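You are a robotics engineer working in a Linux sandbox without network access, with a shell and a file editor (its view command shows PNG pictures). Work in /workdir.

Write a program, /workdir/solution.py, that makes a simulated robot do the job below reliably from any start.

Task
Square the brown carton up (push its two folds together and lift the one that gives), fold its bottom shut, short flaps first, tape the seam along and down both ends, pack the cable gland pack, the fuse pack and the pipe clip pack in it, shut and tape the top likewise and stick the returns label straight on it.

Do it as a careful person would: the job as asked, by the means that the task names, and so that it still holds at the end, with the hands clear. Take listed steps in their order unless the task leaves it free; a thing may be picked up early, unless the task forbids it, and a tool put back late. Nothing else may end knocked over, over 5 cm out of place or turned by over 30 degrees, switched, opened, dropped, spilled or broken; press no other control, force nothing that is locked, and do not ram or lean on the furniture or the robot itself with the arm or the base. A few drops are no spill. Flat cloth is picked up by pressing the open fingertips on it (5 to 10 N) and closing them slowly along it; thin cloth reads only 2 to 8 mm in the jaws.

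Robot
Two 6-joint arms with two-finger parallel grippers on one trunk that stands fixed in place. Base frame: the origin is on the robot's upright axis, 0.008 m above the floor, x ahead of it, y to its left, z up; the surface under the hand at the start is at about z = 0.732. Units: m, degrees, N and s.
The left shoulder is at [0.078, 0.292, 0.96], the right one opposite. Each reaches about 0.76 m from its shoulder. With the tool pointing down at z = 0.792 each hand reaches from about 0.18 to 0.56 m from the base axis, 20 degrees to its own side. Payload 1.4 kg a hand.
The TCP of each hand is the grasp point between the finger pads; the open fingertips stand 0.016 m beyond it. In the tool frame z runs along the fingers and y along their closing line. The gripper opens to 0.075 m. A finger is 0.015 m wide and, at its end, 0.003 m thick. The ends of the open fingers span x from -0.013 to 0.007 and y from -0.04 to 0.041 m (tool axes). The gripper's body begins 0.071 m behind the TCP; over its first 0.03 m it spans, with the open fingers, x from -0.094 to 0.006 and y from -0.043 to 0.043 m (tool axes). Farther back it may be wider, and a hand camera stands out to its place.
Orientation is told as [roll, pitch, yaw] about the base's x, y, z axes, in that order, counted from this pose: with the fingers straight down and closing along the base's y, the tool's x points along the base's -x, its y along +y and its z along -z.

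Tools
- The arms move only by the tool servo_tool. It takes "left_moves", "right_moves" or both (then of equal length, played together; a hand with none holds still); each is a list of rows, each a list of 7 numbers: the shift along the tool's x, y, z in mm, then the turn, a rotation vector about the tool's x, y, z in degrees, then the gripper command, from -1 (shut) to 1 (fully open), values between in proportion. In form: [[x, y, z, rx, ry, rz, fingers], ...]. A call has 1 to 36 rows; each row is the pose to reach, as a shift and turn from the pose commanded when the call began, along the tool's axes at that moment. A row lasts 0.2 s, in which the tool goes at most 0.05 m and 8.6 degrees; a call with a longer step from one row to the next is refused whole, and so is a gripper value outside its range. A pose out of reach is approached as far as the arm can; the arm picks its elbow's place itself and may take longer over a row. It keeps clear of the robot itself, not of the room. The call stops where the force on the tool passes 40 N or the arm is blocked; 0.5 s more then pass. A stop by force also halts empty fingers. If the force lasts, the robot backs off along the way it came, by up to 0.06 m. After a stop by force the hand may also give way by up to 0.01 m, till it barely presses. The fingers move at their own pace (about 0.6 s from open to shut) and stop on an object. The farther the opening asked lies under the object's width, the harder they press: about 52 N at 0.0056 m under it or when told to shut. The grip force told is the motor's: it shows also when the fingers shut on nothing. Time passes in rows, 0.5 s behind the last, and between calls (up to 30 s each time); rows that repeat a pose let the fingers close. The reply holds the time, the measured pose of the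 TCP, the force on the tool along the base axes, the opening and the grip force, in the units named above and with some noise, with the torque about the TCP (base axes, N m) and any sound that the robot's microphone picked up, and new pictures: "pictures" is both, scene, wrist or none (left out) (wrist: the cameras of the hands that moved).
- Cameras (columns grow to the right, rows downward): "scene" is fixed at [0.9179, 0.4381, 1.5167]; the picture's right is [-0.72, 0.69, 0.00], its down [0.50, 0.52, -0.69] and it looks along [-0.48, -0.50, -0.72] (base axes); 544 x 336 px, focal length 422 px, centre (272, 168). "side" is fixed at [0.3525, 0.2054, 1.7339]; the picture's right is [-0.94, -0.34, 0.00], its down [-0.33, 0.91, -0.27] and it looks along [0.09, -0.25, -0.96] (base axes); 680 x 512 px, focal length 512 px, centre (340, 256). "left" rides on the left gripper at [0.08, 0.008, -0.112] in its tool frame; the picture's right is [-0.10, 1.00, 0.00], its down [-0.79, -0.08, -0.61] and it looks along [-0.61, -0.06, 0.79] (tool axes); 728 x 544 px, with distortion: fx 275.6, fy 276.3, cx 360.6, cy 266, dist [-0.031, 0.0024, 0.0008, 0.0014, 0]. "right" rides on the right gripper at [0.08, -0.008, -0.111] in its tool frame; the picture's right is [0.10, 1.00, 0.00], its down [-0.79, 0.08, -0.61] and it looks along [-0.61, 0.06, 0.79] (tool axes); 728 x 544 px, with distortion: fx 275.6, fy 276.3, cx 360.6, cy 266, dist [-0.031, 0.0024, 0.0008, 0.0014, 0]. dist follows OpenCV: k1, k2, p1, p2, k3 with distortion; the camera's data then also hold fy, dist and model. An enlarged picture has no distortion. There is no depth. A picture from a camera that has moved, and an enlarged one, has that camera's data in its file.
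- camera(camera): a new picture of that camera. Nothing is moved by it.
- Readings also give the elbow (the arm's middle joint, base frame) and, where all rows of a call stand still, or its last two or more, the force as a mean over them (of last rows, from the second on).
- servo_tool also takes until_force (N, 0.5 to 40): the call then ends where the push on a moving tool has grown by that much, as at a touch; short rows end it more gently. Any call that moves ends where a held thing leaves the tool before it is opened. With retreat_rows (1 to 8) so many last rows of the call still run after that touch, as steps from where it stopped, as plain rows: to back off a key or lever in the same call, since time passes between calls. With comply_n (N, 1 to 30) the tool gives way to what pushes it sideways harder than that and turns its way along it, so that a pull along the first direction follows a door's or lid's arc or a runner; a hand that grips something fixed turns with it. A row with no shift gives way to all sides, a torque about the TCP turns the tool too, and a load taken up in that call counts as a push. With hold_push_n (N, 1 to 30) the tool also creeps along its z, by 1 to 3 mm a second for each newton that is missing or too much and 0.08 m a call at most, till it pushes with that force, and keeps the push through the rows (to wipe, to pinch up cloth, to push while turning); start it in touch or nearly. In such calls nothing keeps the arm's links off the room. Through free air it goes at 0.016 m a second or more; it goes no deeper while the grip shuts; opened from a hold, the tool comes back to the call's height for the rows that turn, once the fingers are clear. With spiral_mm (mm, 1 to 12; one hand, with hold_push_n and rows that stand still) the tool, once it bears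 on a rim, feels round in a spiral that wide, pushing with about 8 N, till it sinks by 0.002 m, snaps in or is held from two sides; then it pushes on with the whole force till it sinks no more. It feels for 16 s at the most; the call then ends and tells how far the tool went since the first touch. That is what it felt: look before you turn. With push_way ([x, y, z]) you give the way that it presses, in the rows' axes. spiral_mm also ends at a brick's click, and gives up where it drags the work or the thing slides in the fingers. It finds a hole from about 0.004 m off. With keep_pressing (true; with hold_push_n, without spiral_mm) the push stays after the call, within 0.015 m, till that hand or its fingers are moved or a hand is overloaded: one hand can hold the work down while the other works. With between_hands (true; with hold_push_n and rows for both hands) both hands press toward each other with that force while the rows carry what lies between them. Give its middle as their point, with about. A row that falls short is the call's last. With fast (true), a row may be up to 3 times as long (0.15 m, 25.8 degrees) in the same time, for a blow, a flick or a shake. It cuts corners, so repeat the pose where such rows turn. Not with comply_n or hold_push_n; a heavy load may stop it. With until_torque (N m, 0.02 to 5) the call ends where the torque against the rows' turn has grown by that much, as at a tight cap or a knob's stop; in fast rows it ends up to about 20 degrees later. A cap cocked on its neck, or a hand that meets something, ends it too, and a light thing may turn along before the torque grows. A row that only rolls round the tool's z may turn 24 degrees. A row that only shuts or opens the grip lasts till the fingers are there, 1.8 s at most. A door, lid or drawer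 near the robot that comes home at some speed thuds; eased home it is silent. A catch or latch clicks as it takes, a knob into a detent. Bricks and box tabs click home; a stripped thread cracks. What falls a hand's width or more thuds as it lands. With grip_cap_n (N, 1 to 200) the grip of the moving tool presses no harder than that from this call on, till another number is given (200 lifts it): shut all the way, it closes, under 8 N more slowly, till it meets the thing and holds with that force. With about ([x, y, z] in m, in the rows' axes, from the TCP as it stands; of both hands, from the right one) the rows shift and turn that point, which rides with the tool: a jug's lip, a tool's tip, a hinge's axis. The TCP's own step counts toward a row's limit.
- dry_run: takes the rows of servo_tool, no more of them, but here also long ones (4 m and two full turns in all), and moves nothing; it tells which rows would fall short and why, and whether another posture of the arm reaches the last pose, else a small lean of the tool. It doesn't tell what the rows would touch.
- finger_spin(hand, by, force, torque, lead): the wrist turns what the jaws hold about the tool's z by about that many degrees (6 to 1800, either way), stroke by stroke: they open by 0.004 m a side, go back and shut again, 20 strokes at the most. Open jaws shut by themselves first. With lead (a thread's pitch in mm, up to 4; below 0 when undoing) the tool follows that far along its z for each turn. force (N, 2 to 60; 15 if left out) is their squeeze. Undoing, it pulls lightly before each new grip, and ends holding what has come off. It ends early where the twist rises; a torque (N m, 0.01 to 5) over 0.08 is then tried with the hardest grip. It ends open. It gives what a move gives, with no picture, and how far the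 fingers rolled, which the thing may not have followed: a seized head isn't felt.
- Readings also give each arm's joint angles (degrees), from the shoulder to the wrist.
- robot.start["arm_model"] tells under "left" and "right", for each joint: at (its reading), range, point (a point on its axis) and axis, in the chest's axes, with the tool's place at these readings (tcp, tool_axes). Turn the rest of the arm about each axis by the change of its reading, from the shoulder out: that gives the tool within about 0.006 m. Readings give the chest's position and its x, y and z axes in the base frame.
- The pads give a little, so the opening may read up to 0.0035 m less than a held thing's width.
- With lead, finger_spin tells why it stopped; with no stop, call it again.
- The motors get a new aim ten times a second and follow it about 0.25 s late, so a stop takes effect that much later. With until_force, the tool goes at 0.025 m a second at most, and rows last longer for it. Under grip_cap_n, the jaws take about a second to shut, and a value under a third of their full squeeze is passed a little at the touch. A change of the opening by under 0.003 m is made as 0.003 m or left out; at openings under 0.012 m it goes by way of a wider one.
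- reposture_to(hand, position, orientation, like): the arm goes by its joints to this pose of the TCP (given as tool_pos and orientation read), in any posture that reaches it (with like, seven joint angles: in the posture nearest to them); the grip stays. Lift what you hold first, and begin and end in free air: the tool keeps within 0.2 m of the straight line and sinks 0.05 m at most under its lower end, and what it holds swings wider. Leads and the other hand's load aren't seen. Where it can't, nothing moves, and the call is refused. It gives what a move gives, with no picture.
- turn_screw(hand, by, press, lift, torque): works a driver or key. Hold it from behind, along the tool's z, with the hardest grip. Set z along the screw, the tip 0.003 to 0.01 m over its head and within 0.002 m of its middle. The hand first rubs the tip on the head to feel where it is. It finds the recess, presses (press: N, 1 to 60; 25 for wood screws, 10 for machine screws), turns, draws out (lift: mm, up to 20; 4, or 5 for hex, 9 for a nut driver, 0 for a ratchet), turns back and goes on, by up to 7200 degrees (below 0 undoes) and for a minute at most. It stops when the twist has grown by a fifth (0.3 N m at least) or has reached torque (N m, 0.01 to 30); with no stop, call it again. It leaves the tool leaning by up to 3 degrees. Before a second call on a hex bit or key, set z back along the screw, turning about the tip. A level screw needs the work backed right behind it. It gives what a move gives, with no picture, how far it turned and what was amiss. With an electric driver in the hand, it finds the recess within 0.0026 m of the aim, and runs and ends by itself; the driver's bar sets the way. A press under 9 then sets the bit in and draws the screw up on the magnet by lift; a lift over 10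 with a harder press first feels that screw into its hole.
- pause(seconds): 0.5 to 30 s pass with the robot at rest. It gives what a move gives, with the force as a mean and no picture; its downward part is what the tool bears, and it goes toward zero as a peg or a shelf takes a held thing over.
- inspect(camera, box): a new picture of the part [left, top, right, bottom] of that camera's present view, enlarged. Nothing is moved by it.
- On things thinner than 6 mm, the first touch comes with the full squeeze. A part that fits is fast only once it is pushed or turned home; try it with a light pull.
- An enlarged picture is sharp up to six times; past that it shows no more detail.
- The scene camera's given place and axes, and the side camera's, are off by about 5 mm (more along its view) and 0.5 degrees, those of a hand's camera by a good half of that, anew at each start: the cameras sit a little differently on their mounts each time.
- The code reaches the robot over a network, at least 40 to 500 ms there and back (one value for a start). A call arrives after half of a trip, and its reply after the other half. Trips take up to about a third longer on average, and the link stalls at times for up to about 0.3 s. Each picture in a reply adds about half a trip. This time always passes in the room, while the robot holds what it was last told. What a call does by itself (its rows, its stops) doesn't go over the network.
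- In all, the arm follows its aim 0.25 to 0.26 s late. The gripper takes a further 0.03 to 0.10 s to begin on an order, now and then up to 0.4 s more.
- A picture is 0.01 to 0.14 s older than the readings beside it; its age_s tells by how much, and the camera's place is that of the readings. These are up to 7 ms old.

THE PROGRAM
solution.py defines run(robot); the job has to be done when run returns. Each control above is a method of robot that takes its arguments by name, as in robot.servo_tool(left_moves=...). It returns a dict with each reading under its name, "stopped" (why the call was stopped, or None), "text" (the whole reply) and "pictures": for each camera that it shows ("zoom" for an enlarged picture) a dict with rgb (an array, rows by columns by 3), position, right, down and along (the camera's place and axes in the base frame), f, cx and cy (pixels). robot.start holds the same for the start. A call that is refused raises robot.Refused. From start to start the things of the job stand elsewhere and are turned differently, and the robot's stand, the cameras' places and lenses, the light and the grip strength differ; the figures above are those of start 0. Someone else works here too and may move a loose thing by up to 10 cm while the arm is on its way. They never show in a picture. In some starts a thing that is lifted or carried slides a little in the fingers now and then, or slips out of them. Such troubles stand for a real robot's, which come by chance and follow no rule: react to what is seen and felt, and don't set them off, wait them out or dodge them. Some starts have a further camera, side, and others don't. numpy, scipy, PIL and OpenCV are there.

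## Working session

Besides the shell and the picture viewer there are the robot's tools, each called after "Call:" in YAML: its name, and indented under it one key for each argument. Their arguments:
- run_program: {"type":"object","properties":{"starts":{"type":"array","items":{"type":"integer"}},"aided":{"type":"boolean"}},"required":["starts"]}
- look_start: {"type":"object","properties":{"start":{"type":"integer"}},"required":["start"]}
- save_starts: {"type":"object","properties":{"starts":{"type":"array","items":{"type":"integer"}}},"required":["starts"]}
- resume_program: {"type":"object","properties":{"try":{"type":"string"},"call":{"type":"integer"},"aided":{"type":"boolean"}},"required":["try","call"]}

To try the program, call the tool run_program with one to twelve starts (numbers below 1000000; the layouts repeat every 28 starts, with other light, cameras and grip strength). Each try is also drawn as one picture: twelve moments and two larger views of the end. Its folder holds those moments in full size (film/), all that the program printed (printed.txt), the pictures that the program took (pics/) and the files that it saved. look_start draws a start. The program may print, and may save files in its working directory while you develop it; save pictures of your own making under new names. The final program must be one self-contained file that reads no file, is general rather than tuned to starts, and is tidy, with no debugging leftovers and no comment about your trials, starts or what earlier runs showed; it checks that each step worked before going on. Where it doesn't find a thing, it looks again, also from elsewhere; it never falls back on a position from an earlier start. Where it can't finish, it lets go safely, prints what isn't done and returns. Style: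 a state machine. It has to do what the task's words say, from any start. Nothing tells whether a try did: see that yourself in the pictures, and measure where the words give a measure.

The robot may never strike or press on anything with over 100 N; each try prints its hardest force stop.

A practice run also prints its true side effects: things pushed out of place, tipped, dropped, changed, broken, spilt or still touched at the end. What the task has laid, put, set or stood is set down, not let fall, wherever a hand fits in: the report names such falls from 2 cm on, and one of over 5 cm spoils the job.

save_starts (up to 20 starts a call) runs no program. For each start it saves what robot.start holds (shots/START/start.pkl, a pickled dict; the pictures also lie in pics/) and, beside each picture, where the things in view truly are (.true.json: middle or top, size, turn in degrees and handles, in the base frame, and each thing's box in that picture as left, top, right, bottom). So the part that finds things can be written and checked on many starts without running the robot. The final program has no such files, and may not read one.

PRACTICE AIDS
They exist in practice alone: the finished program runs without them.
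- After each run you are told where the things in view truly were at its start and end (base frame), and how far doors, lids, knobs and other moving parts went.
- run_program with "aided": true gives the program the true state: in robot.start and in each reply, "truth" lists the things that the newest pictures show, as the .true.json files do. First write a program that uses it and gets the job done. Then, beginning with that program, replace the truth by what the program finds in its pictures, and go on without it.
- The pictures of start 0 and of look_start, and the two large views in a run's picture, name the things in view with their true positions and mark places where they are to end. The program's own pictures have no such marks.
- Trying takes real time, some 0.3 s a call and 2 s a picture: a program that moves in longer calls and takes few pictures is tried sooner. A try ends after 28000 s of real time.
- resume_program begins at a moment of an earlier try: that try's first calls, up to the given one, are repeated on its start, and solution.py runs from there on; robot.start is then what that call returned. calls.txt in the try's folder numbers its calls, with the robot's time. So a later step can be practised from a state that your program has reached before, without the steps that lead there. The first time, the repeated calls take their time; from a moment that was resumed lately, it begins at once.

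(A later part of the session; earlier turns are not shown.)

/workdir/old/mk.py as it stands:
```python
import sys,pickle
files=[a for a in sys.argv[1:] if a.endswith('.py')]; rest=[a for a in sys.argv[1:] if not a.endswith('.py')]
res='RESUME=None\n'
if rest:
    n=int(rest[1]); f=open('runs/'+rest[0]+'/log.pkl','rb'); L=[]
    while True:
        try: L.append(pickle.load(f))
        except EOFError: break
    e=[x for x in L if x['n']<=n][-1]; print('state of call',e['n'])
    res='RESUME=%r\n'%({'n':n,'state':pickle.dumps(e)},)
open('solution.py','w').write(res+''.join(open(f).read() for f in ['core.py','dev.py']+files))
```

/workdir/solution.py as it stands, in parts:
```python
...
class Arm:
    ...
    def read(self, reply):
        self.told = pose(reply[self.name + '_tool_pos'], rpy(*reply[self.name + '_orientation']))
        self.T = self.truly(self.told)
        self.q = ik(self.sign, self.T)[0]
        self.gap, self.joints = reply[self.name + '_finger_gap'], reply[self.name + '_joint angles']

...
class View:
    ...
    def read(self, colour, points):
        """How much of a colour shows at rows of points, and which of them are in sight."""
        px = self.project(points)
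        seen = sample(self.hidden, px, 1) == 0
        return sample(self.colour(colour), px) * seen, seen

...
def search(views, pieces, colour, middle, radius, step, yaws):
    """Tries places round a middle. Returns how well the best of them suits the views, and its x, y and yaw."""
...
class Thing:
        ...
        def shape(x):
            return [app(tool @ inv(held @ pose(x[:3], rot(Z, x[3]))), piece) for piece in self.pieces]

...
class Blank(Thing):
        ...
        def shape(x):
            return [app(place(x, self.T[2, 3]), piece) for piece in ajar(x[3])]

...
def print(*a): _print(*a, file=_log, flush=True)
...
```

Call:
resume_program:
  try: "190_start518"
  call: 874
  aided: true

```text
start 518: the program ran to its end; ended at 1481 s after 73 calls; force stops 0; side effects: none; picture: runs/191_start518/film.png
truly, at the start (base frame, m): brown carton middle [0.459, -0.199, 0.744], turned -82.0 degrees; cable gland pack middle [0.522, 0.021, 0.762], turned 158.0 degrees; brown carton inside top [0.415, -0.205, 0.82], turned -82.0 degrees; fuse pack middle [0.447, 0.171, 0.752], turned -37.0 degrees; pipe clip pack middle [0.401, 0.007, 0.761], turned -131.0 degrees; returns label middle [0.607, 0.17, 0.817], turned -98.0 degrees; brown carton left bottom flap middle [0.37, -0.175, 0.75], turned to 0.0 degrees (shut 90.0, open 0.0); brown carton front bottom flap middle [0.371, -0.21, 0.744], turned to 0.0 degrees (shut 90.0, open 0.0); brown carton left wall middle [0.454, -0.164, 0.75], turned to 2.0 degrees (shut 90.0, open 0.0); brown carton back bottom flap middle [0.39, -0.359, 0.753], turned to 0.0 degrees (shut 90.0, open 0.0); brown carton left top flap middle [0.538, -0.153, 0.75], turned to 0.0 degrees (shut 90.0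, open 0.0); brown carton right bottom flap middle [0.399, -0.393, 0.746], turned to -0.0 degrees (shut 90.0, open 0.0); brown carton back wall middle [0.478, -0.347, 0.753], turned to 178.0 degrees (shut 90.0, open 0.0); brown carton front top flap middle [0.547, -0.187, 0.744], turned to 0.0 degrees (shut 90.0, open 0.0); brown carton right wall middle [0.483, -0.382, 0.746], turned to 2.0 degrees (shut 90.0, open 0.0); brown carton back top flap middle [0.567, -0.336, 0.753], turned to 0.0 degrees (shut 90.0, open 0.0)
truly, at the end (base frame, m): brown carton middle [0.502, -0.029, 0.794], turned -41.0 degrees; cable gland pack middle [0.511, -0.082, 0.769], turned 136.0 degrees; brown carton inside top [0.452, -0.087, 0.75], turned -41.0 degrees; fuse pack middle [0.491, -0.122, 0.798], turned -41.0 degrees; pipe clip pack middle [0.466, -0.142, 0.768], turned -39.0 degrees; returns label middle [0.475, -0.056, 0.847], turned -130.0 degrees; brown carton back top flap middle [0.431, -0.12, 0.845], turned to 90.2 degrees (shut 90.0, open 0.0); brown carton back wall middle [0.406, -0.149, 0.794], turned to 92.2 degrees (shut 90.0, open 0.0); brown carton right top flap middle [0.509, -0.138, 0.841], turned to 90.0 degrees (shut 90.0, open 0.0); brown carton left top flap middle [0.399, -0.04, 0.841], turned to 90.0 degrees (shut 90.0, open 0.0); brown carton front top flap middle [0.477, -0.058, 0.845], turned to 90.3 degrees (shut 90.0, open 0.0); brown carton right wall middle [0.539, -0.162, 0.794], turned to 87.8 degrees (shut 90.0, open 0.0); brown carton back bottom flap middle [0.431, -0.12, 0.744], turned to 90.0 degrees (shut 90.0, open 0.0); brown carton left wall middle [0.369, -0.016, 0.794], turned to 87.8 degrees (shut 90.0, open 0.0); brown carton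 left bottom flap middle [0.399, -0.04, 0.747], turned to 89.7 degrees (shut 90.0, open 0.0); brown carton front bottom flap middle [0.477, -0.058, 0.744], turned to 90.0 degrees (shut 90.0, open 0.0)
truly, parts that move: brown carton left bottom flap turns from 90 (shut) to 0 (open) degrees: 0 at the start, 0 to 111.8 on the way, 89.7 at the end; brown carton front bottom flap turns from 90 (shut) to 0 (open) degrees: 0 at the start, -3.4 to 90.3 on the way, 90 at the end; brown carton left wall turns from 90 (shut) to 0 (open) degrees: 2 at the start, 2 to 135 on the way, 87.8 at the end; brown carton back bottom flap turns from 90 (shut) to 0 (open) degrees: 0 at the start, -7.9 to 90.3 on the way, 90 at the end; brown carton left top flap turns from 90 (shut) to 0 (open) degrees: 0 at the start, 0 to 114.6 on the way, 90 at the end; brown carton right bottom flap turns from 90 (shut) to 0 (open) degrees: -0 at the start, -0 to 111.8 on the way, 89.7 at the end; brown carton back wall turns from 90 (shut) to 0 (open) degrees: 178 at the start, 45 to 178 on the way, 92.2 at the end; brown carton front top flap turns from 90 (shut) to 0 (open) degrees: 0 at the start, -8.7 to 90.3 on the way, 90.3 at the end
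```

```bash
cd /workdir && ./sm 191; W=130 S='s/ # .*//' ./lg 191_518 884 902; python3 mk.py
```

```text
518: return_gun@874 !SHORT 894 right  1 (row 1: the arm cant take that pose from this posture; short by 0.0 m and 4.0 degrees) | END in check_label@937 947 1815s (1 events)
  884 fetch r 553,-412,790 e -3,4,-1 F 0,0,-0 g 22
~ 885 hold ('0,0,0', '0,0,0', '422,-490,789') ('429,-485,786', 1)
  886 travel r 726,-689,806 e 3,-6,8 F 1,-0,-1 g 22
~ 887 hold ('0,0,0', '0,0,0', '577,-657,802') ('582,-650,794', 2)
  888 put r 722,-686,787 e 0,-2,2 F 1,-0,-1 g 22
  889 settle r 723,-685,787 e 1,-1,2 F 1,-0,-1 g 22
  890 settle r 724,-685,788 e 2,-2,4 F 1,-0,-1 g 22
  891 settle r 725,-684,787 e 3,-0,2 F 0,0,-0 g 22
  892 put r 728,-687,785 e 6,-3,13 F -0,0,-1 g 22
  893 release r 545,-677,757 e 6,-4,-0 F -3,2,0 g 22
!SHORT 894 right  1 (row 1: the arm can't take that pose from this posture; short by 0.0 m and 4.0 degrees)
  896 release r 506,-678,817 e 0,4,-4 F -1,0,3 g 50
~ 898 tape gun True 2 share 0.70 ('614,-644', 9) ('585,-646,771', 7.0)
= 898 take_label 1683s wall 88 ftf=90 ltf=90 @503,-29,794 y-41 t90
  899 travel r 304,-303,1021 e -3,-3,-1 F -1,1,1 g 0
```

Call:
run_program:
  starts: [519,520,521,522,523,524,525,526]
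  aided: true

```text
start 519: the program ran to its end; ended at 1357 s after 770 calls; force stops 0; side effects: none; picture: runs/192_start519/film.png
truly, at the start (base frame, m): brown carton middle [0.476, -0.08, 0.735], turned -91.0 degrees; cable gland pack middle [0.307, 0.097, 0.754], turned -174.0 degrees; brown carton inside top [0.432, -0.08, 0.812], turned -91.0 degrees; fuse pack middle [0.309, 0.205, 0.744], turned -107.0 degrees; pipe clip pack middle [0.458, 0.253, 0.753], turned -90.0 degrees; returns label middle [0.566, 0.209, 0.809], turned -63.0 degrees; brown carton left bottom flap middle [0.392, -0.044, 0.742], turned to 0.0 degrees (shut 90.0, open 0.0); brown carton front bottom flap middle [0.387, -0.079, 0.735], turned to 0.0 degrees (shut 90.0, open 0.0); brown carton back bottom flap middle [0.385, -0.229, 0.744], turned to 0.0 degrees (shut 90.0, open 0.0); brown carton left wall middle [0.477, -0.045, 0.742], turned to 2.0 degrees (shut 90.0, open 0.0); brown carton right bottom flap middle [0.389, -0.264, 0.738], turned to -0.0 degrees (shut 90.0, open 0.0); brown carton back wall middle [0.474, -0.23, 0.744], turned to 178.0 degrees (shut 90.0, open 0.0); brown carton right wall middle [0.473, -0.265, 0.738], turned to 2.0 degrees (shut 90.0, open 0.0); brown carton left top flap middle [0.562, -0.046, 0.742], turned to 0.0 degrees (shut 90.0, open 0.0); brown carton front top flap middle [0.565, -0.082, 0.735], turned to 0.0 degrees (shut 90.0, open 0.0); brown carton back top flap middle [0.563, -0.231, 0.744], turned to 0.0 degrees (shut 90.0, open 0.0)
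truly, at the end (base frame, m): brown carton middle [0.492, -0.033, 0.786], turned -43.0 degrees; cable gland pack middle [0.503, -0.093, 0.761], turned 130.0 degrees; brown carton inside top [0.439, -0.089, 0.741], turned -43.0 degrees; fuse pack middle [0.478, -0.125, 0.79], turned -46.0 degrees; pipe clip pack middle [0.447, -0.144, 0.76], turned -34.0 degrees; returns label middle [0.467, -0.069, 0.839], turned -134.0 degrees; brown carton back top flap middle [0.417, -0.121, 0.837], turned to 90.2 degrees (shut 90.0, open 0.0); brown carton back wall middle [0.39, -0.149, 0.786], turned to 92.1 degrees (shut 90.0, open 0.0); brown carton right top flap middle [0.494, -0.143, 0.833], turned to 90.0 degrees (shut 90.0, open 0.0); brown carton left top flap middle [0.389, -0.039, 0.833], turned to 90.0 degrees (shut 90.0, open 0.0); brown carton front top flap middle [0.466, -0.061, 0.836], turned to 90.3 degrees (shut 90.0, open 0.0); brown carton right wall middle [0.523, -0.168, 0.786], turned to 87.9 degrees (shut 90.0, open 0.0); brown carton back bottom flap middle [0.417, -0.121, 0.735], turned to 90.0 degrees (shut 90.0, open 0.0); brown carton left wall middle [0.36, -0.014, 0.786], turned to 87.9 degrees (shut 90.0, open 0.0); brown carton left bottom flap middle [0.389, -0.039, 0.739], turned to 89.7 degrees (shut 90.0, open 0.0); label feeder middle [0.589, 0.221, 0.771], turned -63.0 degrees
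truly, parts that move: brown carton left bottom flap turns from 90 (shut) to 0 (open) degrees: 0 at the start, 0 to 114.2 on the way, 89.7 at the end; brown carton front bottom flap turns from 90 (shut) to 0 (open) degrees: 0 at the start, 0 to 90.3 on the way, 90 at the end; brown carton back bottom flap turns from 90 (shut) to 0 (open) degrees: 0 at the start, -8.6 to 90.3 on the way, 90 at the end; brown carton left wall turns from 90 (shut) to 0 (open) degrees: 2 at the start, 2 to 135 on the way, 87.9 at the end; brown carton right bottom flap turns from 90 (shut) to 0 (open) degrees: -0 at the start, -0 to 115.5 on the way, 89.7 at the end; brown carton back wall turns from 90 (shut) to 0 (open) degrees: 178 at the start, 45 to 178 on the way, 92.1 at the end; brown carton right wall turns from 90 (shut) to 0 (open) degrees: 2 at the start, 2 to 135 on the way, 87.9 at the end; brown carton left top flap turns from 90 (shut) to 0 (open) degrees: 0 at the start, -0.7 to 116.5 on the way, 90 at the end

start 520: the program ran to its end; ended at 1115 s after 726 calls; force stops 0; side effects: none; picture: runs/192_start520/film.png
truly, at the start (base frame, m): cable gland pack middle [0.361, 0.223, 0.769], turned -94.0 degrees; brown carton inside top [0.463, -0.13, 0.828], turned -111.0 degrees; fuse pack middle [0.491, 0.052, 0.759], turned -177.0 degrees; pipe clip pack middle [0.499, 0.215, 0.768], turned 175.0 degrees; returns label middle [0.615, 0.075, 0.824], turned -99.0 degrees; brown carton back bottom flap middle [0.368, -0.254, 0.76], turned to 0.0 degrees (shut 90.0, open 0.0); brown carton front bottom flap middle [0.422, -0.114, 0.751], turned to 0.0 degrees (shut 90.0, open 0.0); brown carton right bottom flap middle [0.359, -0.288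, 0.753], turned to -0.0 degrees (shut 90.0, open 0.0); brown carton left bottom flap middle [0.438, -0.083, 0.757], turned to 0.0 degrees (shut 90.0, open 0.0); brown carton back wall middle [0.451, -0.286, 0.76], turned to 178.0 degrees (shut 90.0, open 0.0); brown carton right wall middle [0.438, -0.319, 0.753], turned to 2.0 degrees (shut 90.0, open 0.0); brown carton left wall middle [0.517, -0.113, 0.757], turned to 2.0 degrees (shut 90.0, open 0.0); label feeder middle [0.641, 0.071, 0.787], turned -99.0 degrees; brown carton back top flap middle [0.534, -0.318, 0.76], turned to 0.0 degrees (shut 90.0, open 0.0); brown carton right top flap middle [0.518, -0.349, 0.753], turned to -0.0 degrees (shut 90.0, open 0.0); brown carton front top flap middle [0.588, -0.178, 0.751], turned to 0.0 degrees (shut 90.0, open 0.0)
truly, at the end (base frame, m): brown carton middle [0.488, -0.043, 0.801], turned -42.0 degrees; cable gland pack middle [0.498, -0.102, 0.776], turned -48.0 degrees; brown carton inside top [0.437, -0.099, 0.757], turned -42.0 degrees; fuse pack middle [0.477, -0.134, 0.806], turned 137.0 degrees; pipe clip pack middle [0.446, -0.153, 0.775], turned 140.0 degrees; returns label middle [0.464, -0.075, 0.854], turned -132.0 degrees; brown carton back top flap middle [0.414, -0.131, 0.852], turned to 90.2 degrees (shut 90.0, open 0.0); brown carton back wall middle [0.389, -0.16, 0.801], turned to 92.1 degrees (shut 90.0, open 0.0); brown carton right top flap middle [0.492, -0.152, 0.848], turned to 90.0 degrees (shut 90.0, open 0.0); brown carton left top flap middle [0.385, -0.05, 0.848], turned to 90.0 degrees (shut 90.0, open 0.0); brown carton front top flap middle [0.463, -0.071, 0.852], turned to 90.3 degrees (shut 90.0, open 0.0); brown carton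 right wall middle [0.521, -0.176, 0.801], turned to 87.9 degrees (shut 90.0, open 0.0); brown carton back bottom flap middle [0.414, -0.131, 0.751], turned to 90.0 degrees (shut 90.0, open 0.0); brown carton left wall middle [0.356, -0.026, 0.801], turned to 87.9 degrees (shut 90.0, open 0.0); brown carton left bottom flap middle [0.385, -0.05, 0.755], turned to 89.7 degrees (shut 90.0, open 0.0); brown carton front bottom flap middle [0.463, -0.071, 0.751], turned to 90.0 degrees (shut 90.0, open 0.0)
truly, parts that move: brown carton back bottom flap turns from 90 (shut) to 0 (open) degrees: 0 at the start, -7.6 to 90.3 on the way, 90 at the end; brown carton front bottom flap turns from 90 (shut) to 0 (open) degrees: 0 at the start, -3 to 90.3 on the way, 90 at the end; brown carton right bottom flap turns from 90 (shut) to 0 (open) degrees: -0 at the start, -0 to 115.2 on the way, 89.7 at the end; brown carton left bottom flap turns from 90 (shut) to 0 (open) degrees: 0 at the start, 0 to 119.1 on the way, 89.7 at the end; brown carton back wall turns from 90 (shut) to 0 (open) degrees: 178 at the start, 45 to 178 on the way, 92.1 at the end; brown carton right wall turns from 90 (shut) to 0 (open) degrees: 2 at the start, 2 to 135 on the way, 87.9 at the end; brown carton left wall turns from 90 (shut) to 0 (open) degrees: 2 at the start, 2 to 135 on the way, 87.9 at the end; brown carton back top flap turns from 90 (shut) to 0 (open) degrees: 0 at the start, -0.5 to 90.3 on the way, 90.2 at the end

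start 521: the program ran to its end; ended at 956 s after 701 calls; force stops 0; side effects: none; picture: runs/192_start521/film.png
truly, at the start (base frame, m): brown carton middle [0.468, 0.028, 0.732], turned -73.0 degrees; cable gland pack middle [0.383, 0.209, 0.75], turned 0.0 degrees; brown carton inside top [0.425, 0.015, 0.809], turned -73.0 degrees; fuse pack middle [0.486, 0.23, 0.74], turned -74.0 degrees; pipe clip pack middle [0.488, 0.44, 0.749], turned -58.0 degrees; returns label middle [0.614, 0.271, 0.806], turned -113.0 degrees; brown carton left bottom flap middle [0.376, 0.037, 0.739], turned to 0.0 degrees (shut 90.0, open 0.0); brown carton front bottom flap middle [0.383, 0.002, 0.732], turned to 0.0 degrees (shut 90.0, open 0.0); brown carton left wall middle [0.457, 0.062, 0.739], turned to 2.0 degrees (shut 90.0, open 0.0); brown carton back bottom flap middle [0.427, -0.141, 0.741], turned to 0.0 degrees (shut 90.0, open 0.0); brown carton back wall middle [0.512, -0.115, 0.741], turned to 178.0 degrees (shut 90.0, open 0.0); brown carton left top flap middle [0.538, 0.087, 0.739], turned to 0.0 degrees (shut 90.0, open 0.0); brown carton front top flap middle [0.552, 0.055, 0.732], turned to 0.0 degrees (shut 90.0, open 0.0); brown carton back top flap middle [0.597, -0.089, 0.741], turned to 0.0 degrees (shut 90.0, open 0.0); label feeder middle [0.638, 0.262, 0.768], turned -113.0 degrees
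truly, at the end (base frame, m): brown carton middle [0.511, -0.029, 0.783], turned -43.0 degrees; cable gland pack middle [0.524, -0.088, 0.757], turned -47.0 degrees; brown carton inside top [0.459, -0.085, 0.738], turned -43.0 degrees; fuse pack middle [0.513, -0.119, 0.787], turned -43.0 degrees; pipe clip pack middle [0.479, -0.141, 0.756], turned -44.0 degrees; returns label middle [0.484, -0.065, 0.835], turned -133.0 degrees; brown carton back top flap middle [0.436, -0.117, 0.833], turned to 90.2 degrees (shut 90.0, open 0.0); brown carton back wall middle [0.41, -0.145, 0.783], turned to 91.9 degrees (shut 90.0, open 0.0); brown carton right top flap middle [0.514, -0.137, 0.83], turned to 90.0 degrees (shut 90.0, open 0.0); brown carton left top flap middle [0.407, -0.036, 0.83], turned to 90.0 degrees (shut 90.0, open 0.0); brown carton front top flap middle [0.485, -0.057, 0.833], turned to 90.3 degrees (shut 90.0, open 0.0); brown carton right wall middle [0.542, -0.163, 0.783], turned to 88.1 degrees (shut 90.0, open 0.0); brown carton back bottom flap middle [0.436, -0.117, 0.732], turned to 90.0 degrees (shut 90.0, open 0.0); brown carton left wall middle [0.378, -0.011, 0.783], turned to 88.1 degrees (shut 90.0, open 0.0); brown carton left bottom flap middle [0.407, -0.036, 0.736], turned to 89.7 degrees (shut 90.0, open 0.0); brown carton front bottom flap middle [0.485, -0.057, 0.732], turned to 90.0 degrees (shut 90.0, open 0.0)
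truly, parts that move: brown carton left bottom flap turns from 90 (shut) to 0 (open) degrees: 0 at the start, 0 to 110.5 on the way, 89.7 at the end; brown carton front bottom flap turns from 90 (shut) to 0 (open) degrees: 0 at the start, -1.4 to 90.3 on the way, 90 at the end; brown carton left wall turns from 90 (shut) to 0 (open) degrees: 2 at the start, 2 to 135 on the way, 88.1 at the end; brown carton back bottom flap turns from 90 (shut) to 0 (open) degrees: 0 at the start, -8 to 90.3 on the way, 90 at the end; brown carton back wall turns from 90 (shut) to 0 (open) degrees: 178 at the start, 45 to 178 on the way, 91.9 at the end; brown carton left top flap turns from 90 (shut) to 0 (open) degrees: 0 at the start, 0 to 113.3 on the way, 90 at the end; brown carton front top flap turns from 90 (shut) to 0 (open) degrees: 0 at the start, -7.8 to 90.3 on the way, 90.3 at the end; brown carton back top flap turns from 90 (shut) to 0 (open) degrees: 0 at the start, 0 to 90.3 on the way, 90.2 at the end

start 522: the program ran to its end; ended at 973 s after 694 calls; force stops 0; side effects: none; picture: runs/192_start522/film.png
truly, at the start (base frame, m): brown carton middle [0.478, -0.11, 0.737], turned -102.0 degrees; cable gland pack middle [0.405, 0.27, 0.755], turned -130.0 degrees; brown carton inside top [0.434, -0.101, 0.814], turned -102.0 degrees; fuse pack middle [0.537, 0.034, 0.745], turned 172.0 degrees; pipe clip pack middle [0.553, 0.306, 0.754], turned -66.0 degrees; returns label middle [0.634, 0.128, 0.81], turned -102.0 degrees; brown carton front bottom flap middle [0.391, -0.093, 0.737], turned to 0.0 degrees (shut 90.0, open 0.0); brown carton left bottom flap middle [0.402, -0.059, 0.743], turned to 0.0 degrees (shut 90.0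, open 0.0); brown carton back bottom flap middle [0.361, -0.24, 0.746], turned to 0.0 degrees (shut 90.0, open 0.0); brown carton left wall middle [0.485, -0.076, 0.743], turned to 2.0 degrees (shut 90.0, open 0.0); brown carton back wall middle [0.448, -0.257, 0.746], turned to 178.0 degrees (shut 90.0, open 0.0); brown carton left top flap middle [0.568, -0.093, 0.743], turned to 0.0 degrees (shut 90.0, open 0.0); brown carton front top flap middle [0.565, -0.128, 0.737], turned to 0.0 degrees (shut 90.0, open 0.0); brown carton back top flap middle [0.535, -0.275, 0.746], turned to 0.0 degrees (shut 90.0, open 0.0); label feeder middle [0.659, 0.123, 0.773], turned -102.0 degrees
truly, at the end (base frame, m): brown carton middle [0.496, -0.034, 0.787], turned -43.0 degrees; cable gland pack middle [0.506, -0.094, 0.762], turned 132.0 degrees; brown carton inside top [0.444, -0.091, 0.743], turned -43.0 degrees; fuse pack middle [0.484, -0.125, 0.792], turned 136.0 degrees; pipe clip pack middle [0.459, -0.149, 0.761], turned -40.0 degrees; returns label middle [0.468, -0.069, 0.841], turned -133.0 degrees; brown carton back top flap middle [0.422, -0.123, 0.838], turned to 90.2 degrees (shut 90.0, open 0.0); brown carton back wall middle [0.396, -0.151, 0.787], turned to 92.0 degrees (shut 90.0, open 0.0); brown carton right top flap middle [0.5, -0.143, 0.834], turned to 90.0 degrees (shut 90.0, open 0.0); brown carton left top flap middle [0.393, -0.042, 0.834], turned to 90.0 degrees (shut 90.0, open 0.0); brown carton front top flap middle [0.471, -0.062, 0.838], turned to 90.3 degrees (shut 90.0, open 0.0); brown carton right wall middle [0.529, -0.168, 0.787], turned to 88.0 degrees (shut 90.0, open 0.0); brown carton back bottom flap middle [0.422, -0.123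, 0.737], turned to 90.0 degrees (shut 90.0, open 0.0); brown carton left wall middle [0.364, -0.017, 0.787], turned to 88.0 degrees (shut 90.0, open 0.0); blue tape gun middle [0.401, -0.546, 0.764], turned -3.0 degrees; brown carton left bottom flap middle [0.393, -0.042, 0.741], turned to 89.7 degrees (shut 90.0, open 0.0)
truly, parts that move: brown carton front bottom flap turns from 90 (shut) to 0 (open) degrees: 0 at the start, 0 to 90.3 on the way, 90 at the end; brown carton left bottom flap turns from 90 (shut) to 0 (open) degrees: 0 at the start, 0 to 117.7 on the way, 89.7 at the end; brown carton back bottom flap turns from 90 (shut) to 0 (open) degrees: 0 at the start, -7.3 to 90.3 on the way, 90 at the end; brown carton left wall turns from 90 (shut) to 0 (open) degrees: 2 at the start, 2 to 135 on the way, 88 at the end; brown carton back wall turns from 90 (shut) to 0 (open) degrees: 178 at the start, 45 to 178 on the way, 92 at the end; brown carton left top flap turns from 90 (shut) to 0 (open) degrees: 0 at the start, 0 to 118.5 on the way, 90 at the end; brown carton front top flap turns from 90 (shut) to 0 (open) degrees: 0 at the start, -8.1 to 90.3 on the way, 90.3 at the end; brown carton back top flap turns from 90 (shut) to 0 (open) degrees: 0 at the start, -0.1 to 90.3 on the way, 90.2 at the end

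start 523: the program ran to its end; ended at 1122 s after 721 calls; force stops 0; side effects: none; picture: runs/192_start523/film.png
truly, at the start (base frame, m): brown carton middle [0.483, -0.108, 0.734], turned -93.0 degrees; cable gland pack middle [0.333, 0.147, 0.752], turned -81.0 degrees; brown carton inside top [0.438, -0.106, 0.81], turned -93.0 degrees; fuse pack middle [0.45, 0.123, 0.742], turned -141.0 degrees; pipe clip pack middle [0.387, 0.307, 0.751], turned -129.0 degrees; returns label middle [0.557, 0.201, 0.807], turned -91.0 degrees; brown carton front bottom flap middle [0.394, -0.104, 0.734], turned to 0.0 degrees (shut 90.0, open 0.0); brown carton back bottom flap middle [0.387, -0.254, 0.743], turned to 0.0 degrees (shut 90.0, open 0.0); brown carton left bottom flap middle [0.399, -0.069, 0.74], turned to 0.0 degrees (shut 90.0, open 0.0); brown carton back wall middle [0.476, -0.258, 0.743], turned to 178.0 degrees (shut 90.0, open 0.0); brown carton left wall middle [0.484, -0.073, 0.74], turned to 2.0 degrees (shut 90.0, open 0.0); label feeder middle [0.583, 0.2, 0.769], turned -91.0 degrees; brown carton front top flap middle [0.571, -0.112, 0.734], turned to 0.0 degrees (shut 90.0, open 0.0); brown carton left top flap middle [0.569, -0.077, 0.74], turned to 0.0 degrees (shut 90.0, open 0.0); brown carton back top flap middle [0.565, -0.262, 0.743], turned to 0.0 degrees (shut 90.0, open 0.0); leaflet middle [0.727, -0.123, 0.865], turned -87.0 degrees
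truly, at the end (base frame, m): brown carton middle [0.49, -0.041, 0.784], turned -43.0 degrees; cable gland pack middle [0.499, -0.099, 0.759], turned -46.0 degrees; brown carton inside top [0.437, -0.097, 0.74], turned -43.0 degrees; fuse pack middle [0.477, -0.134, 0.788], turned 136.0 degrees; returns label middle [0.46, -0.07, 0.837], turned -133.0 degrees; brown carton back top flap middle [0.415, -0.129, 0.835], turned to 90.2 degrees (shut 90.0, open 0.0); brown carton back wall middle [0.389, -0.157, 0.784], turned to 91.9 degrees (shut 90.0, open 0.0); brown carton right top flap middle [0.492, -0.15, 0.831], turned to 90.0 degrees (shut 90.0, open 0.0); brown carton left top flap middle [0.386, -0.048, 0.831], turned to 90.0 degrees (shut 90.0, open 0.0); brown carton front top flap middle [0.464, -0.069, 0.835], turned to 90.3 degrees (shut 90.0, open 0.0); brown carton right wall middle [0.521, -0.175, 0.784], turned to 88.1 degrees (shut 90.0, open 0.0); brown carton back bottom flap middle [0.415, -0.129, 0.734], turned to 90.0 degrees (shut 90.0, open 0.0); brown carton left wall middle [0.357, -0.023, 0.784], turned to 88.1 degrees (shut 90.0, open 0.0); brown carton left bottom flap middle [0.386, -0.048, 0.737], turned to 89.7 degrees (shut 90.0, open 0.0); label feeder middle [0.583, 0.2, 0.769], turned -91.0 degrees; brown carton front bottom flap middle [0.464, -0.069, 0.734], turned to 90.0 degrees (shut 90.0, open 0.0)
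truly, parts that move: brown carton front bottom flap turns from 90 (shut) to 0 (open) degrees: 0 at the start, 0 to 90.3 on the way, 90 at the end; brown carton back bottom flap turns from 90 (shut) to 0 (open) degrees: 0 at the start, -8.6 to 90.3 on the way, 90 at the end; brown carton left bottom flap turns from 90 (shut) to 0 (open) degrees: 0 at the start, 0 to 113.9 on the way, 89.7 at the end; brown carton back wall turns from 90 (shut) to 0 (open) degrees: 178 at the start, 45 to 178 on the way, 91.9 at the end; brown carton left wall turns from 90 (shut) to 0 (open) degrees: 2 at the start, 2 to 135 on the way, 88.1 at the end; brown carton front top flap turns from 90 (shut) to 0 (open) degrees: 0 at the start, -8.8 to 90.3 on the way, 90.3 at the end; brown carton left top flap turns from 90 (shut) to 0 (open) degrees: 0 at the start, 0 to 119.4 on the way, 90 at the end; brown carton back top flap turns from 90 (shut) to 0 (open) degrees: 0 at the start, -0.8 to 90.3 on the way, 90.2 at the end

start 524: the program ran to its end; ended at 1203 s after 733 calls; force stops 0; side effects: none; picture: runs/192_start524/film.png
truly, at the start (base frame, m): brown carton middle [0.435, -0.019, 0.751], turned -68.0 degrees; cable gland pack middle [0.222, 0.295, 0.769], turned 113.0 degrees; brown carton inside top [0.394, -0.036, 0.828], turned -68.0 degrees; fuse pack middle [0.321, 0.326, 0.759], turned 40.0 degrees; pipe clip pack middle [0.415, 0.523, 0.768], turned 49.0 degrees; returns label middle [0.495, 0.363, 0.825], turned -74.0 degrees; brown carton left bottom flap middle [0.343, -0.019, 0.758], turned to 0.0 degrees (shut 90.0, open 0.0); brown carton front bottom flap middle [0.353, -0.053, 0.751], turned to 0.0 degrees (shut 90.0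, open 0.0); brown carton left wall middle [0.422, 0.013, 0.758], turned to 2.0 degrees (shut 90.0, open 0.0); brown carton back bottom flap middle [0.41, -0.191, 0.76], turned to 0.0 degrees (shut 90.0, open 0.0); brown carton left top flap middle [0.5, 0.046, 0.758], turned to 0.0 degrees (shut 90.0, open 0.0); brown carton front top flap middle [0.517, 0.015, 0.751], turned to 0.0 degrees (shut 90.0, open 0.0); brown carton back wall middle [0.492, -0.158, 0.76], turned to 178.0 degrees (shut 90.0, open 0.0); label feeder middle [0.519, 0.37, 0.787], turned -74.0 degrees; brown carton back top flap middle [0.574, -0.124, 0.76], turned to 0.0 degrees (shut 90.0, open 0.0)
truly, at the end (base frame, m): brown carton middle [0.503, -0.027, 0.802], turned -44.0 degrees; cable gland pack middle [0.511, -0.086, 0.776], turned 128.0 degrees; brown carton inside top [0.45, -0.083, 0.757], turned -44.0 degrees; fuse pack middle [0.493, -0.12, 0.806], turned -45.0 degrees; pipe clip pack middle [0.463, -0.138, 0.775], turned -41.0 degrees; returns label middle [0.48, -0.057, 0.854], turned -133.0 degrees; brown carton back top flap middle [0.426, -0.114, 0.852], turned to 90.2 degrees (shut 90.0, open 0.0); brown carton back wall middle [0.4, -0.142, 0.802], turned to 91.7 degrees (shut 90.0, open 0.0); brown carton right top flap middle [0.504, -0.136, 0.849], turned to 90.0 degrees (shut 90.0, open 0.0); label feeder middle [0.52, 0.37, 0.787], turned -74.0 degrees; brown carton left top flap middle [0.398, -0.033, 0.849], turned to 90.0 degrees (shut 90.0, open 0.0); brown carton front top flap middle [0.476, -0.055, 0.852], turned to 90.3 degrees (shut 90.0, open 0.0); brown carton right wall middle [0.532, -0.162, 0.802], turned to 88.3 degrees (shut 90.0, open 0.0); brown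 carton back bottom flap middle [0.426, -0.114, 0.751], turned to 90.0 degrees (shut 90.0, open 0.0); brown carton left wall middle [0.37, -0.007, 0.802], turned to 88.3 degrees (shut 90.0, open 0.0); brown carton left bottom flap middle [0.398, -0.033, 0.755], turned to 89.7 degrees (shut 90.0, open 0.0)
truly, parts that move: brown carton left bottom flap turns from 90 (shut) to 0 (open) degrees: 0 at the start, 0 to 116.5 on the way, 89.7 at the end; brown carton front bottom flap turns from 90 (shut) to 0 (open) degrees: 0 at the start, -2.6 to 90.3 on the way, 90 at the end; brown carton left wall turns from 90 (shut) to 0 (open) degrees: 2 at the start, 2 to 135 on the way, 88.3 at the end; brown carton back bottom flap turns from 90 (shut) to 0 (open) degrees: 0 at the start, -9.2 to 90.3 on the way, 90 at the end; brown carton left top flap turns from 90 (shut) to 0 (open) degrees: 0 at the start, 0 to 116.5 on the way, 90 at the end; brown carton front top flap turns from 90 (shut) to 0 (open) degrees: 0 at the start, -9.8 to 90.3 on the way, 90.3 at the end; brown carton back wall turns from 90 (shut) to 0 (open) degrees: 178 at the start, 45 to 178 on the way, 91.7 at the end; brown carton back top flap turns from 90 (shut) to 0 (open) degrees: 0 at the start, -0.1 to 90.3 on the way, 90.2 at the end

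start 525: the program ran to its end; ended at 1166 s after 766 calls; force stops 0; side effects: none; picture: runs/192_start525/film.png
truly, at the start (base frame, m): brown carton middle [0.396, -0.005, 0.75], turned -69.0 degrees; cable gland pack middle [0.306, 0.358, 0.768], turned -68.0 degrees; brown carton inside top [0.354, -0.021, 0.826], turned -69.0 degrees; fuse pack middle [0.484, 0.485, 0.758], turned -54.0 degrees; pipe clip pack middle [0.546, 0.209, 0.767], turned 132.0 degrees; returns label middle [0.544, 0.347, 0.823], turned -82.0 degrees; brown carton left bottom flap middle [0.304, -0.003, 0.756], turned to 0.0 degrees (shut 90.0, open 0.0); brown carton front bottom flap middle [0.313, -0.037, 0.75], turned to 0.0 degrees (shut 90.0, open 0.0); brown carton left wall middle [0.383, 0.028, 0.756], turned to 2.0 degrees (shut 90.0, open 0.0); brown carton back bottom flap middle [0.368, -0.177, 0.759], turned to 0.0 degrees (shut 90.0, open 0.0); brown carton back wall middle [0.45, -0.145, 0.759], turned to 178.0 degrees (shut 90.0, open 0.0); brown carton left top flap middle [0.462, 0.058, 0.756], turned to 0.0 degrees (shut 90.0, open 0.0); brown carton front top flap middle [0.479, 0.027, 0.75], turned to 0.0 degrees (shut 90.0, open 0.0); brown carton back top flap middle [0.533, -0.113, 0.759], turned to 0.0 degrees (shut 90.0, open 0.0); label feeder middle [0.569, 0.351, 0.785], turned -82.0 degrees
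truly, at the end (base frame, m): brown carton middle [0.493, -0.029, 0.8], turned -43.0 degrees; cable gland pack middle [0.5, -0.087, 0.775], turned -51.0 degrees; brown carton inside top [0.44, -0.085, 0.756], turned -43.0 degrees; fuse pack middle [0.481, -0.121, 0.805], turned -45.0 degrees; pipe clip pack middle [0.449, -0.14, 0.774], turned 140.0 degrees; returns label middle [0.463, -0.062, 0.853], turned -134.0 degrees; brown carton back top flap middle [0.417, -0.117, 0.851], turned to 90.2 degrees (shut 90.0, open 0.0); brown carton back wall middle [0.391, -0.145, 0.8], turned to 92.1 degrees (shut 90.0, open 0.0); brown carton right top flap middle [0.495, -0.138, 0.847], turned to 90.0 degrees (shut 90.0, open 0.0); brown carton left top flap middle [0.389, -0.036, 0.847], turned to 90.0 degrees (shut 90.0, open 0.0); brown carton front top flap middle [0.466, -0.057, 0.851], turned to 90.3 degrees (shut 90.0, open 0.0); brown carton right wall middle [0.523, -0.164, 0.8], turned to 87.9 degrees (shut 90.0, open 0.0); brown carton back bottom flap middle [0.417, -0.117, 0.75], turned to 90.0 degrees (shut 90.0, open 0.0); label feeder middle [0.569, 0.351, 0.785], turned -82.0 degrees; brown carton left wall middle [0.36, -0.01, 0.8], turned to 87.9 degrees (shut 90.0, open 0.0); brown carton left bottom flap middle [0.389, -0.036, 0.753], turned to 89.7 degrees (shut 90.0, open 0.0)
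truly, parts that move: brown carton left bottom flap turns from 90 (shut) to 0 (open) degrees: 0 at the start, 0 to 114.4 on the way, 89.7 at the end; brown carton front bottom flap turns from 90 (shut) to 0 (open) degrees: 0 at the start, -2.7 to 90.3 on the way, 90 at the end; brown carton left wall turns from 90 (shut) to 0 (open) degrees: 2 at the start, 2 to 135 on the way, 87.9 at the end; brown carton back bottom flap turns from 90 (shut) to 0 (open) degrees: 0 at the start, -9.4 to 90.3 on the way, 90 at the end; brown carton back wall turns from 90 (shut) to 0 (open) degrees: 178 at the start, 45 to 178 on the way, 92.1 at the end; brown carton left top flap turns from 90 (shut) to 0 (open) degrees: 0 at the start, 0 to 119.3 on the way, 90 at the end; brown carton front top flap turns from 90 (shut) to 0 (open) degrees: 0 at the start, -10.1 to 90.3 on the way, 90.3 at the end; brown carton back top flap turns from 90 (shut) to 0 (open) degrees: 0 at the start, -0.5 to 90.3 on the way, 90.2 at the end

start 526: the program ran to its end; ended at 983 s after 728 calls; force stops 0; side effects: none; picture: runs/192_start526/film.png
truly, at the start (base frame, m): brown carton middle [0.388, 0.018, 0.739], turned -83.0 degrees; cable gland pack middle [0.335, 0.222, 0.757], turned -67.0 degrees; brown carton inside top [0.344, 0.013, 0.816], turned -83.0 degrees; fuse pack middle [0.437, 0.198, 0.747], turned -172.0 degrees; pipe clip pack middle [0.287, 0.366, 0.756], turned -46.0 degrees; returns label middle [0.553, 0.252, 0.813], turned -97.0 degrees; brown carton front bottom flap middle [0.3, 0.007, 0.739], turned to 0.0 degrees (shut 90.0, open 0.0); brown carton left bottom flap middle [0.299, 0.043, 0.746], turned to 0.0 degrees (shut 90.0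, open 0.0); brown carton left wall middle [0.384, 0.053, 0.746], turned to 2.0 degrees (shut 90.0, open 0.0); brown carton back bottom flap middle [0.318, -0.141, 0.748], turned to 0.0 degrees (shut 90.0, open 0.0); brown carton back wall middle [0.406, -0.131, 0.748], turned to 178.0 degrees (shut 90.0, open 0.0); brown carton left top flap middle [0.468, 0.063, 0.746], turned to 0.0 degrees (shut 90.0, open 0.0); brown carton front top flap middle [0.476, 0.029, 0.739], turned to 0.0 degrees (shut 90.0, open 0.0); brown carton back top flap middle [0.494, -0.12, 0.748], turned to 0.0 degrees (shut 90.0, open 0.0); label feeder middle [0.579, 0.249, 0.775], turned -97.0 degrees
truly, at the end (base frame, m): brown carton middle [0.49, -0.023, 0.79], turned -44.0 degrees; cable gland pack middle [0.498, -0.086, 0.764], turned -47.0 degrees; brown carton inside top [0.437, -0.079, 0.745], turned -44.0 degrees; fuse pack middle [0.479, -0.113, 0.794], turned 136.0 degrees; pipe clip pack middle [0.453, -0.135, 0.763], turned -42.0 degrees; returns label middle [0.468, -0.056, 0.842], turned -132.0 degrees; brown carton back top flap middle [0.414, -0.11, 0.84], turned to 90.2 degrees (shut 90.0, open 0.0); brown carton back wall middle [0.388, -0.138, 0.79], turned to 92.0 degrees (shut 90.0, open 0.0); brown carton right top flap middle [0.491, -0.132, 0.837], turned to 90.0 degrees (shut 90.0, open 0.0); brown carton left top flap middle [0.386, -0.029, 0.837], turned to 90.0 degrees (shut 90.0, open 0.0); brown carton front top flap middle [0.464, -0.051, 0.84], turned to 90.3 degrees (shut 90.0, open 0.0); brown carton right wall middle [0.52, -0.158, 0.79], turned to 88.0 degrees (shut 90.0, open 0.0); brown carton back bottom flap middle [0.414, -0.11, 0.739], turned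 to 90.0 degrees (shut 90.0, open 0.0); label feeder middle [0.579, 0.249, 0.775], turned -97.0 degrees; brown carton left wall middle [0.358, -0.003, 0.79], turned to 88.0 degrees (shut 90.0, open 0.0); brown carton left bottom flap middle [0.386, -0.029, 0.743], turned to 89.7 degrees (shut 90.0, open 0.0)
truly, parts that move: brown carton front bottom flap turns from 90 (shut) to 0 (open) degrees: 0 at the start, -2.4 to 90.3 on the way, 90 at the end; brown carton left bottom flap turns from 90 (shut) to 0 (open) degrees: 0 at the start, 0 to 113.6 on the way, 89.7 at the end; brown carton left wall turns from 90 (shut) to 0 (open) degrees: 2 at the start, 2 to 135 on the way, 88 at the end; brown carton back bottom flap turns from 90 (shut) to 0 (open) degrees: 0 at the start, -8.4 to 90.3 on the way, 90 at the end; brown carton back wall turns from 90 (shut) to 0 (open) degrees: 178 at the start, 45 to 178 on the way, 92 at the end; brown carton left top flap turns from 90 (shut) to 0 (open) degrees: 0 at the start, 0 to 116.9 on the way, 90 at the end; brown carton front top flap turns from 90 (shut) to 0 (open) degrees: 0 at the start, -7.7 to 90.3 on the way, 90.3 at the end; brown carton back top flap turns from 90 (shut) to 0 (open) degrees: 0 at the start, -1.6 to 90.3 on the way, 90.2 at the end
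```

```bash
cd /workdir && ./sm 192 6; tail -qn2 runs/192_*/log.txt | grep -v "^=" | sort | uniq -c; sed -i 's/Pool(4)/Pool(2)/' ver.py; timeout 500 python3 ver.py 192
```

```text
519: arrange@54 !STOP 68 row 6 (left hand): the held thing left the tool | !SETBACK 69 an arm has been stopped [arrange, put_aside, put, travel, go, move, play, play] | END in check_label@760 770 1747s (2 events)
520: END in check_label@716 726 1506s (0 events)
521: END in check_label@691 701 1391s (0 events)
522: END in check_label@684 694 1417s (0 events)
523: END in check_label@711 721 1513s (0 events)
524: take_pack@427 !SETBACK 435 the left arm has no room [take_pack, fetch, plan_packing, rate_holds, __init__] | END in check_label@723 733 1604s (1 events)
525: stow_pack@389 !STOP 391 row 5 (left hand): the held thing left the tool | !SETBACK 392 an arm has been stopped [stow_pack, travel, go, move, play, play] | return_gun@669 !STOP 678 row 7 (right hand): the held thing left the tool | !SETBACK 679 an arm has been stopped [return_gun, put, travel, go, move, play, play] | END in check_label@756 766 1545s (4 events)
526: stow_pack@408 !STOP 410 row 5 (left hand): the held thing left the tool | !SETBACK 411 an arm has been stopped [stow_pack, travel, go, move, play, play] | END in check_label@718 728 1359s (2 events)
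      8 The job is done.
```

View /workdir/v/m.png

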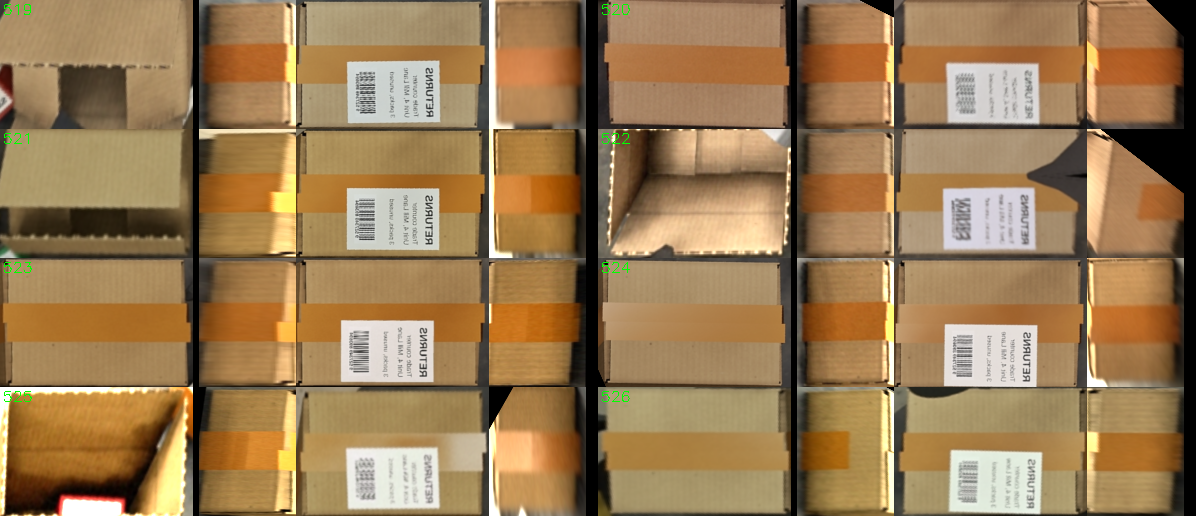

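```bash
cd /workdir && python3 mk.py final && cp solution.py old/final_193.py && wc solution.py && python3 - <<'E'
import ast,re,collections
s=open('solution.py').read(); t=ast.parse(s)
names=set()
for n in ast.walk(t):
    if isinstance(n,(ast.FunctionDef,ast.ClassDef)): names.add(n.name)
    if isinstance(n,ast.Name) and isinstance(n.ctx,ast.Store): names.add(n.id)
    if isinstance(n,ast.Attribute) and isinstance(n.ctx,ast.Store): names.add(n.attr)
    if isinstance(n,ast.alias): names.add((n.asname or n.name).split('.')[0])
c=collections.Counter(re.findall(r'\w+',s))
print('unused',[n for n in names if c[n]<2])
print('longest',max(map(len,s.splitlines())))
for i,l in enumerate(s.splitlines()):
    if re.search(r'truth|open\(|print\(|pickle|imwrite|debug|TODO|trial|start \d|earlier',l): print(i+1,l.strip()[:140])
E
sed -n 1,32p solution.py
cat > t.py <<'E'
import glob,cv2,numpy as np
ims=[]
for r in ('192_start522','192_start526'):
    F=sorted(glob.glob('runs/%s/film/*.png'%r)); print([f.split('/')[-1] for f in F][-3:])
    im=cv2.imread('runs/%s/film.png'%r); print(im.shape); ims.append(im[int(im.shape[0]*.6):])
im=np.vstack(ims); cv2.imwrite('v/m.png',cv2.resize(im,None,fx=1200/im.shape[1],fy=1200/im.shape[1],interpolation=cv2.INTER_AREA))
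E
python3 t.py
```

```text
  2866  18841 149567 solution.py
unused []
longest 147
2772 print('%s: %s' % (name, setback))
2778 print('Not done: %s.' % ', '.join(left) if left else 'The job is done.')
2787 print('recover: %s' % setback)
"""Squares a carton up, folds and tapes its bottom, packs it, folds and tapes its top and labels it.

The job is a state machine (class Job, at the end). Each state moves, then checks by sight or feel that it has
worked, and raises a Setback if not. Before it come the geometry, the soft arms, the planning of hand poses,
the fitting of shapes to pictures and the plans for each step. Units are metres, degrees and newtons.
"""
import re
from collections import Counter, namedtuple
from contextlib import suppress
from copy import copy
from itertools import cycle, product

import cv2
import numpy as np
from scipy.optimize import least_squares, minimize
from scipy.spatial.distance import cdist
from scipy.spatial.transform import Rotation

X, Y, Z = np.eye(3)
DOWN = np.diag([-1.0, 1.0, -1.0])


class Setback(Exception):
    """A step did not come out as it should."""


class Cramped(Setback):
    """An arm cannot do a step where things are now."""


# ---------------------------------------------------------------- geometry

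['09_725s.png', '10_847s.png', '11_973s.png']
(1000, 1280, 3)
['09_787s.png', '10_874s.png', '11_983s.png']
(1000, 1280, 3)
```

View /workdir/v/m.png

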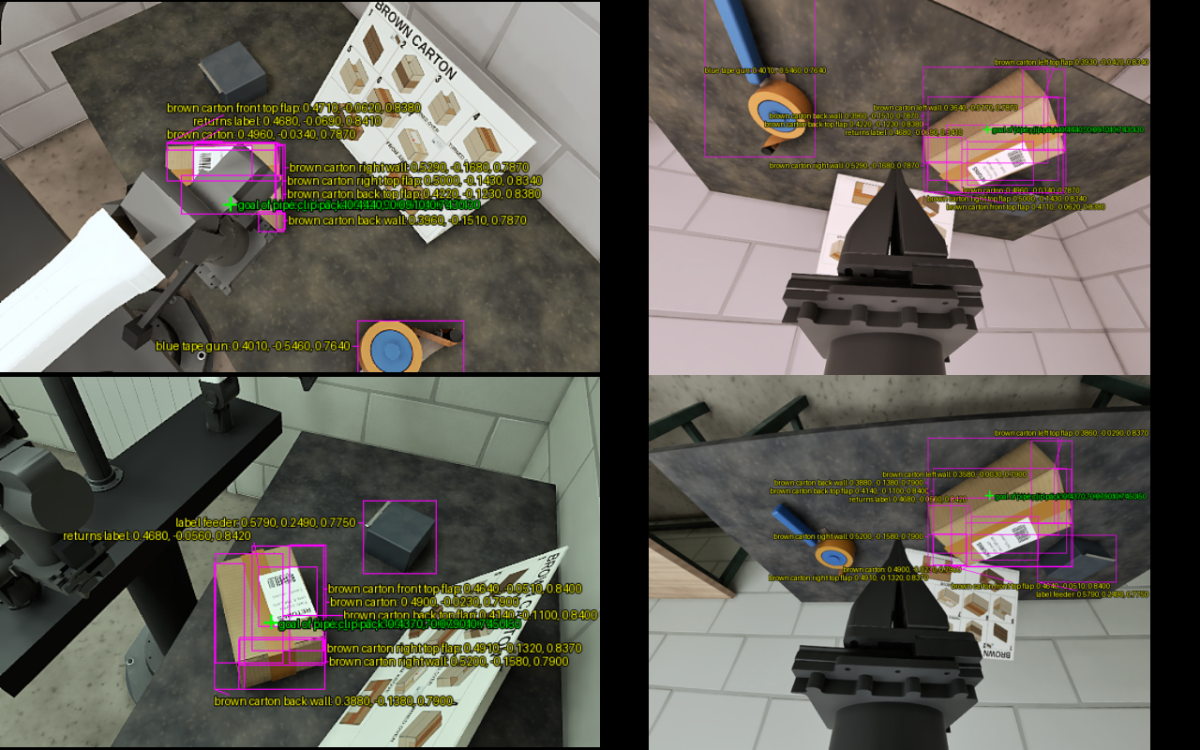

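```bash
cd /workdir && sed -n '300,303p' runs/192_start522/calls.txt | cut -c1-200; grep -c snap runs/192_start522/calls.txt; ls runs/192_start522; grep -n "^= " runs/192_start522/log.txt | awk '{printf "%s:%s ",$2,$3}'; ls runs/192_start522/pics/*.png | sed 's/.*\///' | tail -45 | tr '\n' ' '; ./rips 192
```

```text
300 415.4 s servo_tool
301 416.6 s servo_tool
302 417.7 s servo_tool
303 418.7 s servo_tool
0
calls.txt
film
film.png
log.pkl
log.txt
pics
printed.txt
solution.py
0:survey 6:measure 54:arrange 77:square 109:stand 127:stand 127:turn_gun 147:fold_short_flaps 176:fold_long_flaps 227:take_gun 241:cover 259:start_tape 277:finish_tape 307:park_gun 318:turn_over 318:turn 348:turn 348:stand 366:stand 366:take_pack 379:stow_pack 396:take_pack 408:stow_pack 427:take_pack 437:stow_pack 456:take_pack 456:fold_short_flaps 484:fold_long_flaps 533:take_gun 546:cover 563:start_tape 583:finish_tape 613:park_gun 625:return_gun 644:take_label 662:lay_label 670:press_label 684:check_label end:694 584_right.png 586_right.png 594_right.png 595_zoom.png 596_zoom.png 597_left.png 599_zoom.png 600_zoom.png 601_left.png 610_zoom.png 611_zoom.png 614_right.png 633_zoom.png 634_zoom.png 635_left.png 666_right.png 674_zoom.png 675_right.png 677_right.png 684_right.png 687_right.png 694_zoom.png 695_right.png 697_zoom.png 698_zoom.png 699_left.png 700_right.png 701_zoom.png 702_zoom.png 703_left.png 704_right.png 706_left.png 713_left.png 715_zoom.png 716_zoom.png 717_left.png 718_right.png 737_zoom.png 738_zoom.png 739_left.png 740_right.png 742_zoom.png 743_zoom.png 744_left.png 745_right.png 192_519  s316:..RRR......R.RR f335:RRRRRRRRR.......RRR...<snap365> s636:..RRR......R.RR f655:R.RRRRRRRR.......RRR...<snap686>
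192_520  s276:..RRR......R.RR f295:R.RRRRR.RRR.......RRR...<snap327> s594:..RRR......R.RR f613:RRRRR.RRRR.......RRR...<snap644>
192_521  s247:..RRR......R.RR f266:RR.RRR.RRRR.......RRR...<snap298> s565:..RRR......RRR f583:RRR.RRRRRR.......RR.R...<snap615>
192_522  s259:..RRR......RRR f277:RRRRRRRRR.......RRR...<snap307> s563:..RRR......R.RR f583:RRRRRRRRR.......RRR...<snap613>
192_523  s275:..RRR......RRR f293:RRRRRRRRR......RRR...<snap322> s590:..RRR......RRR f608:RRRRRRRRR......RRR...<snap637>
192_524  s258:..RRR......RRR f276:RRRRRRRRR.......RRR...<snap306> s601:..RRR......RRR f619:RRRRRRRRR......RRR...<snap648>
192_525  s258:..RRR......R.RR f277:RRRRRRRRR.......R.R.R...<snap309> s609:..RRR......R.RR f628:RRRRRRRRR......RRR...<snap657>
192_526  s254:..RRR......RRR f272:RRRRRRRRR.......RRR...<snap302> s598:..RRR......R.RR f617:RRRRRRRRR.......RRR...<snap647>
```

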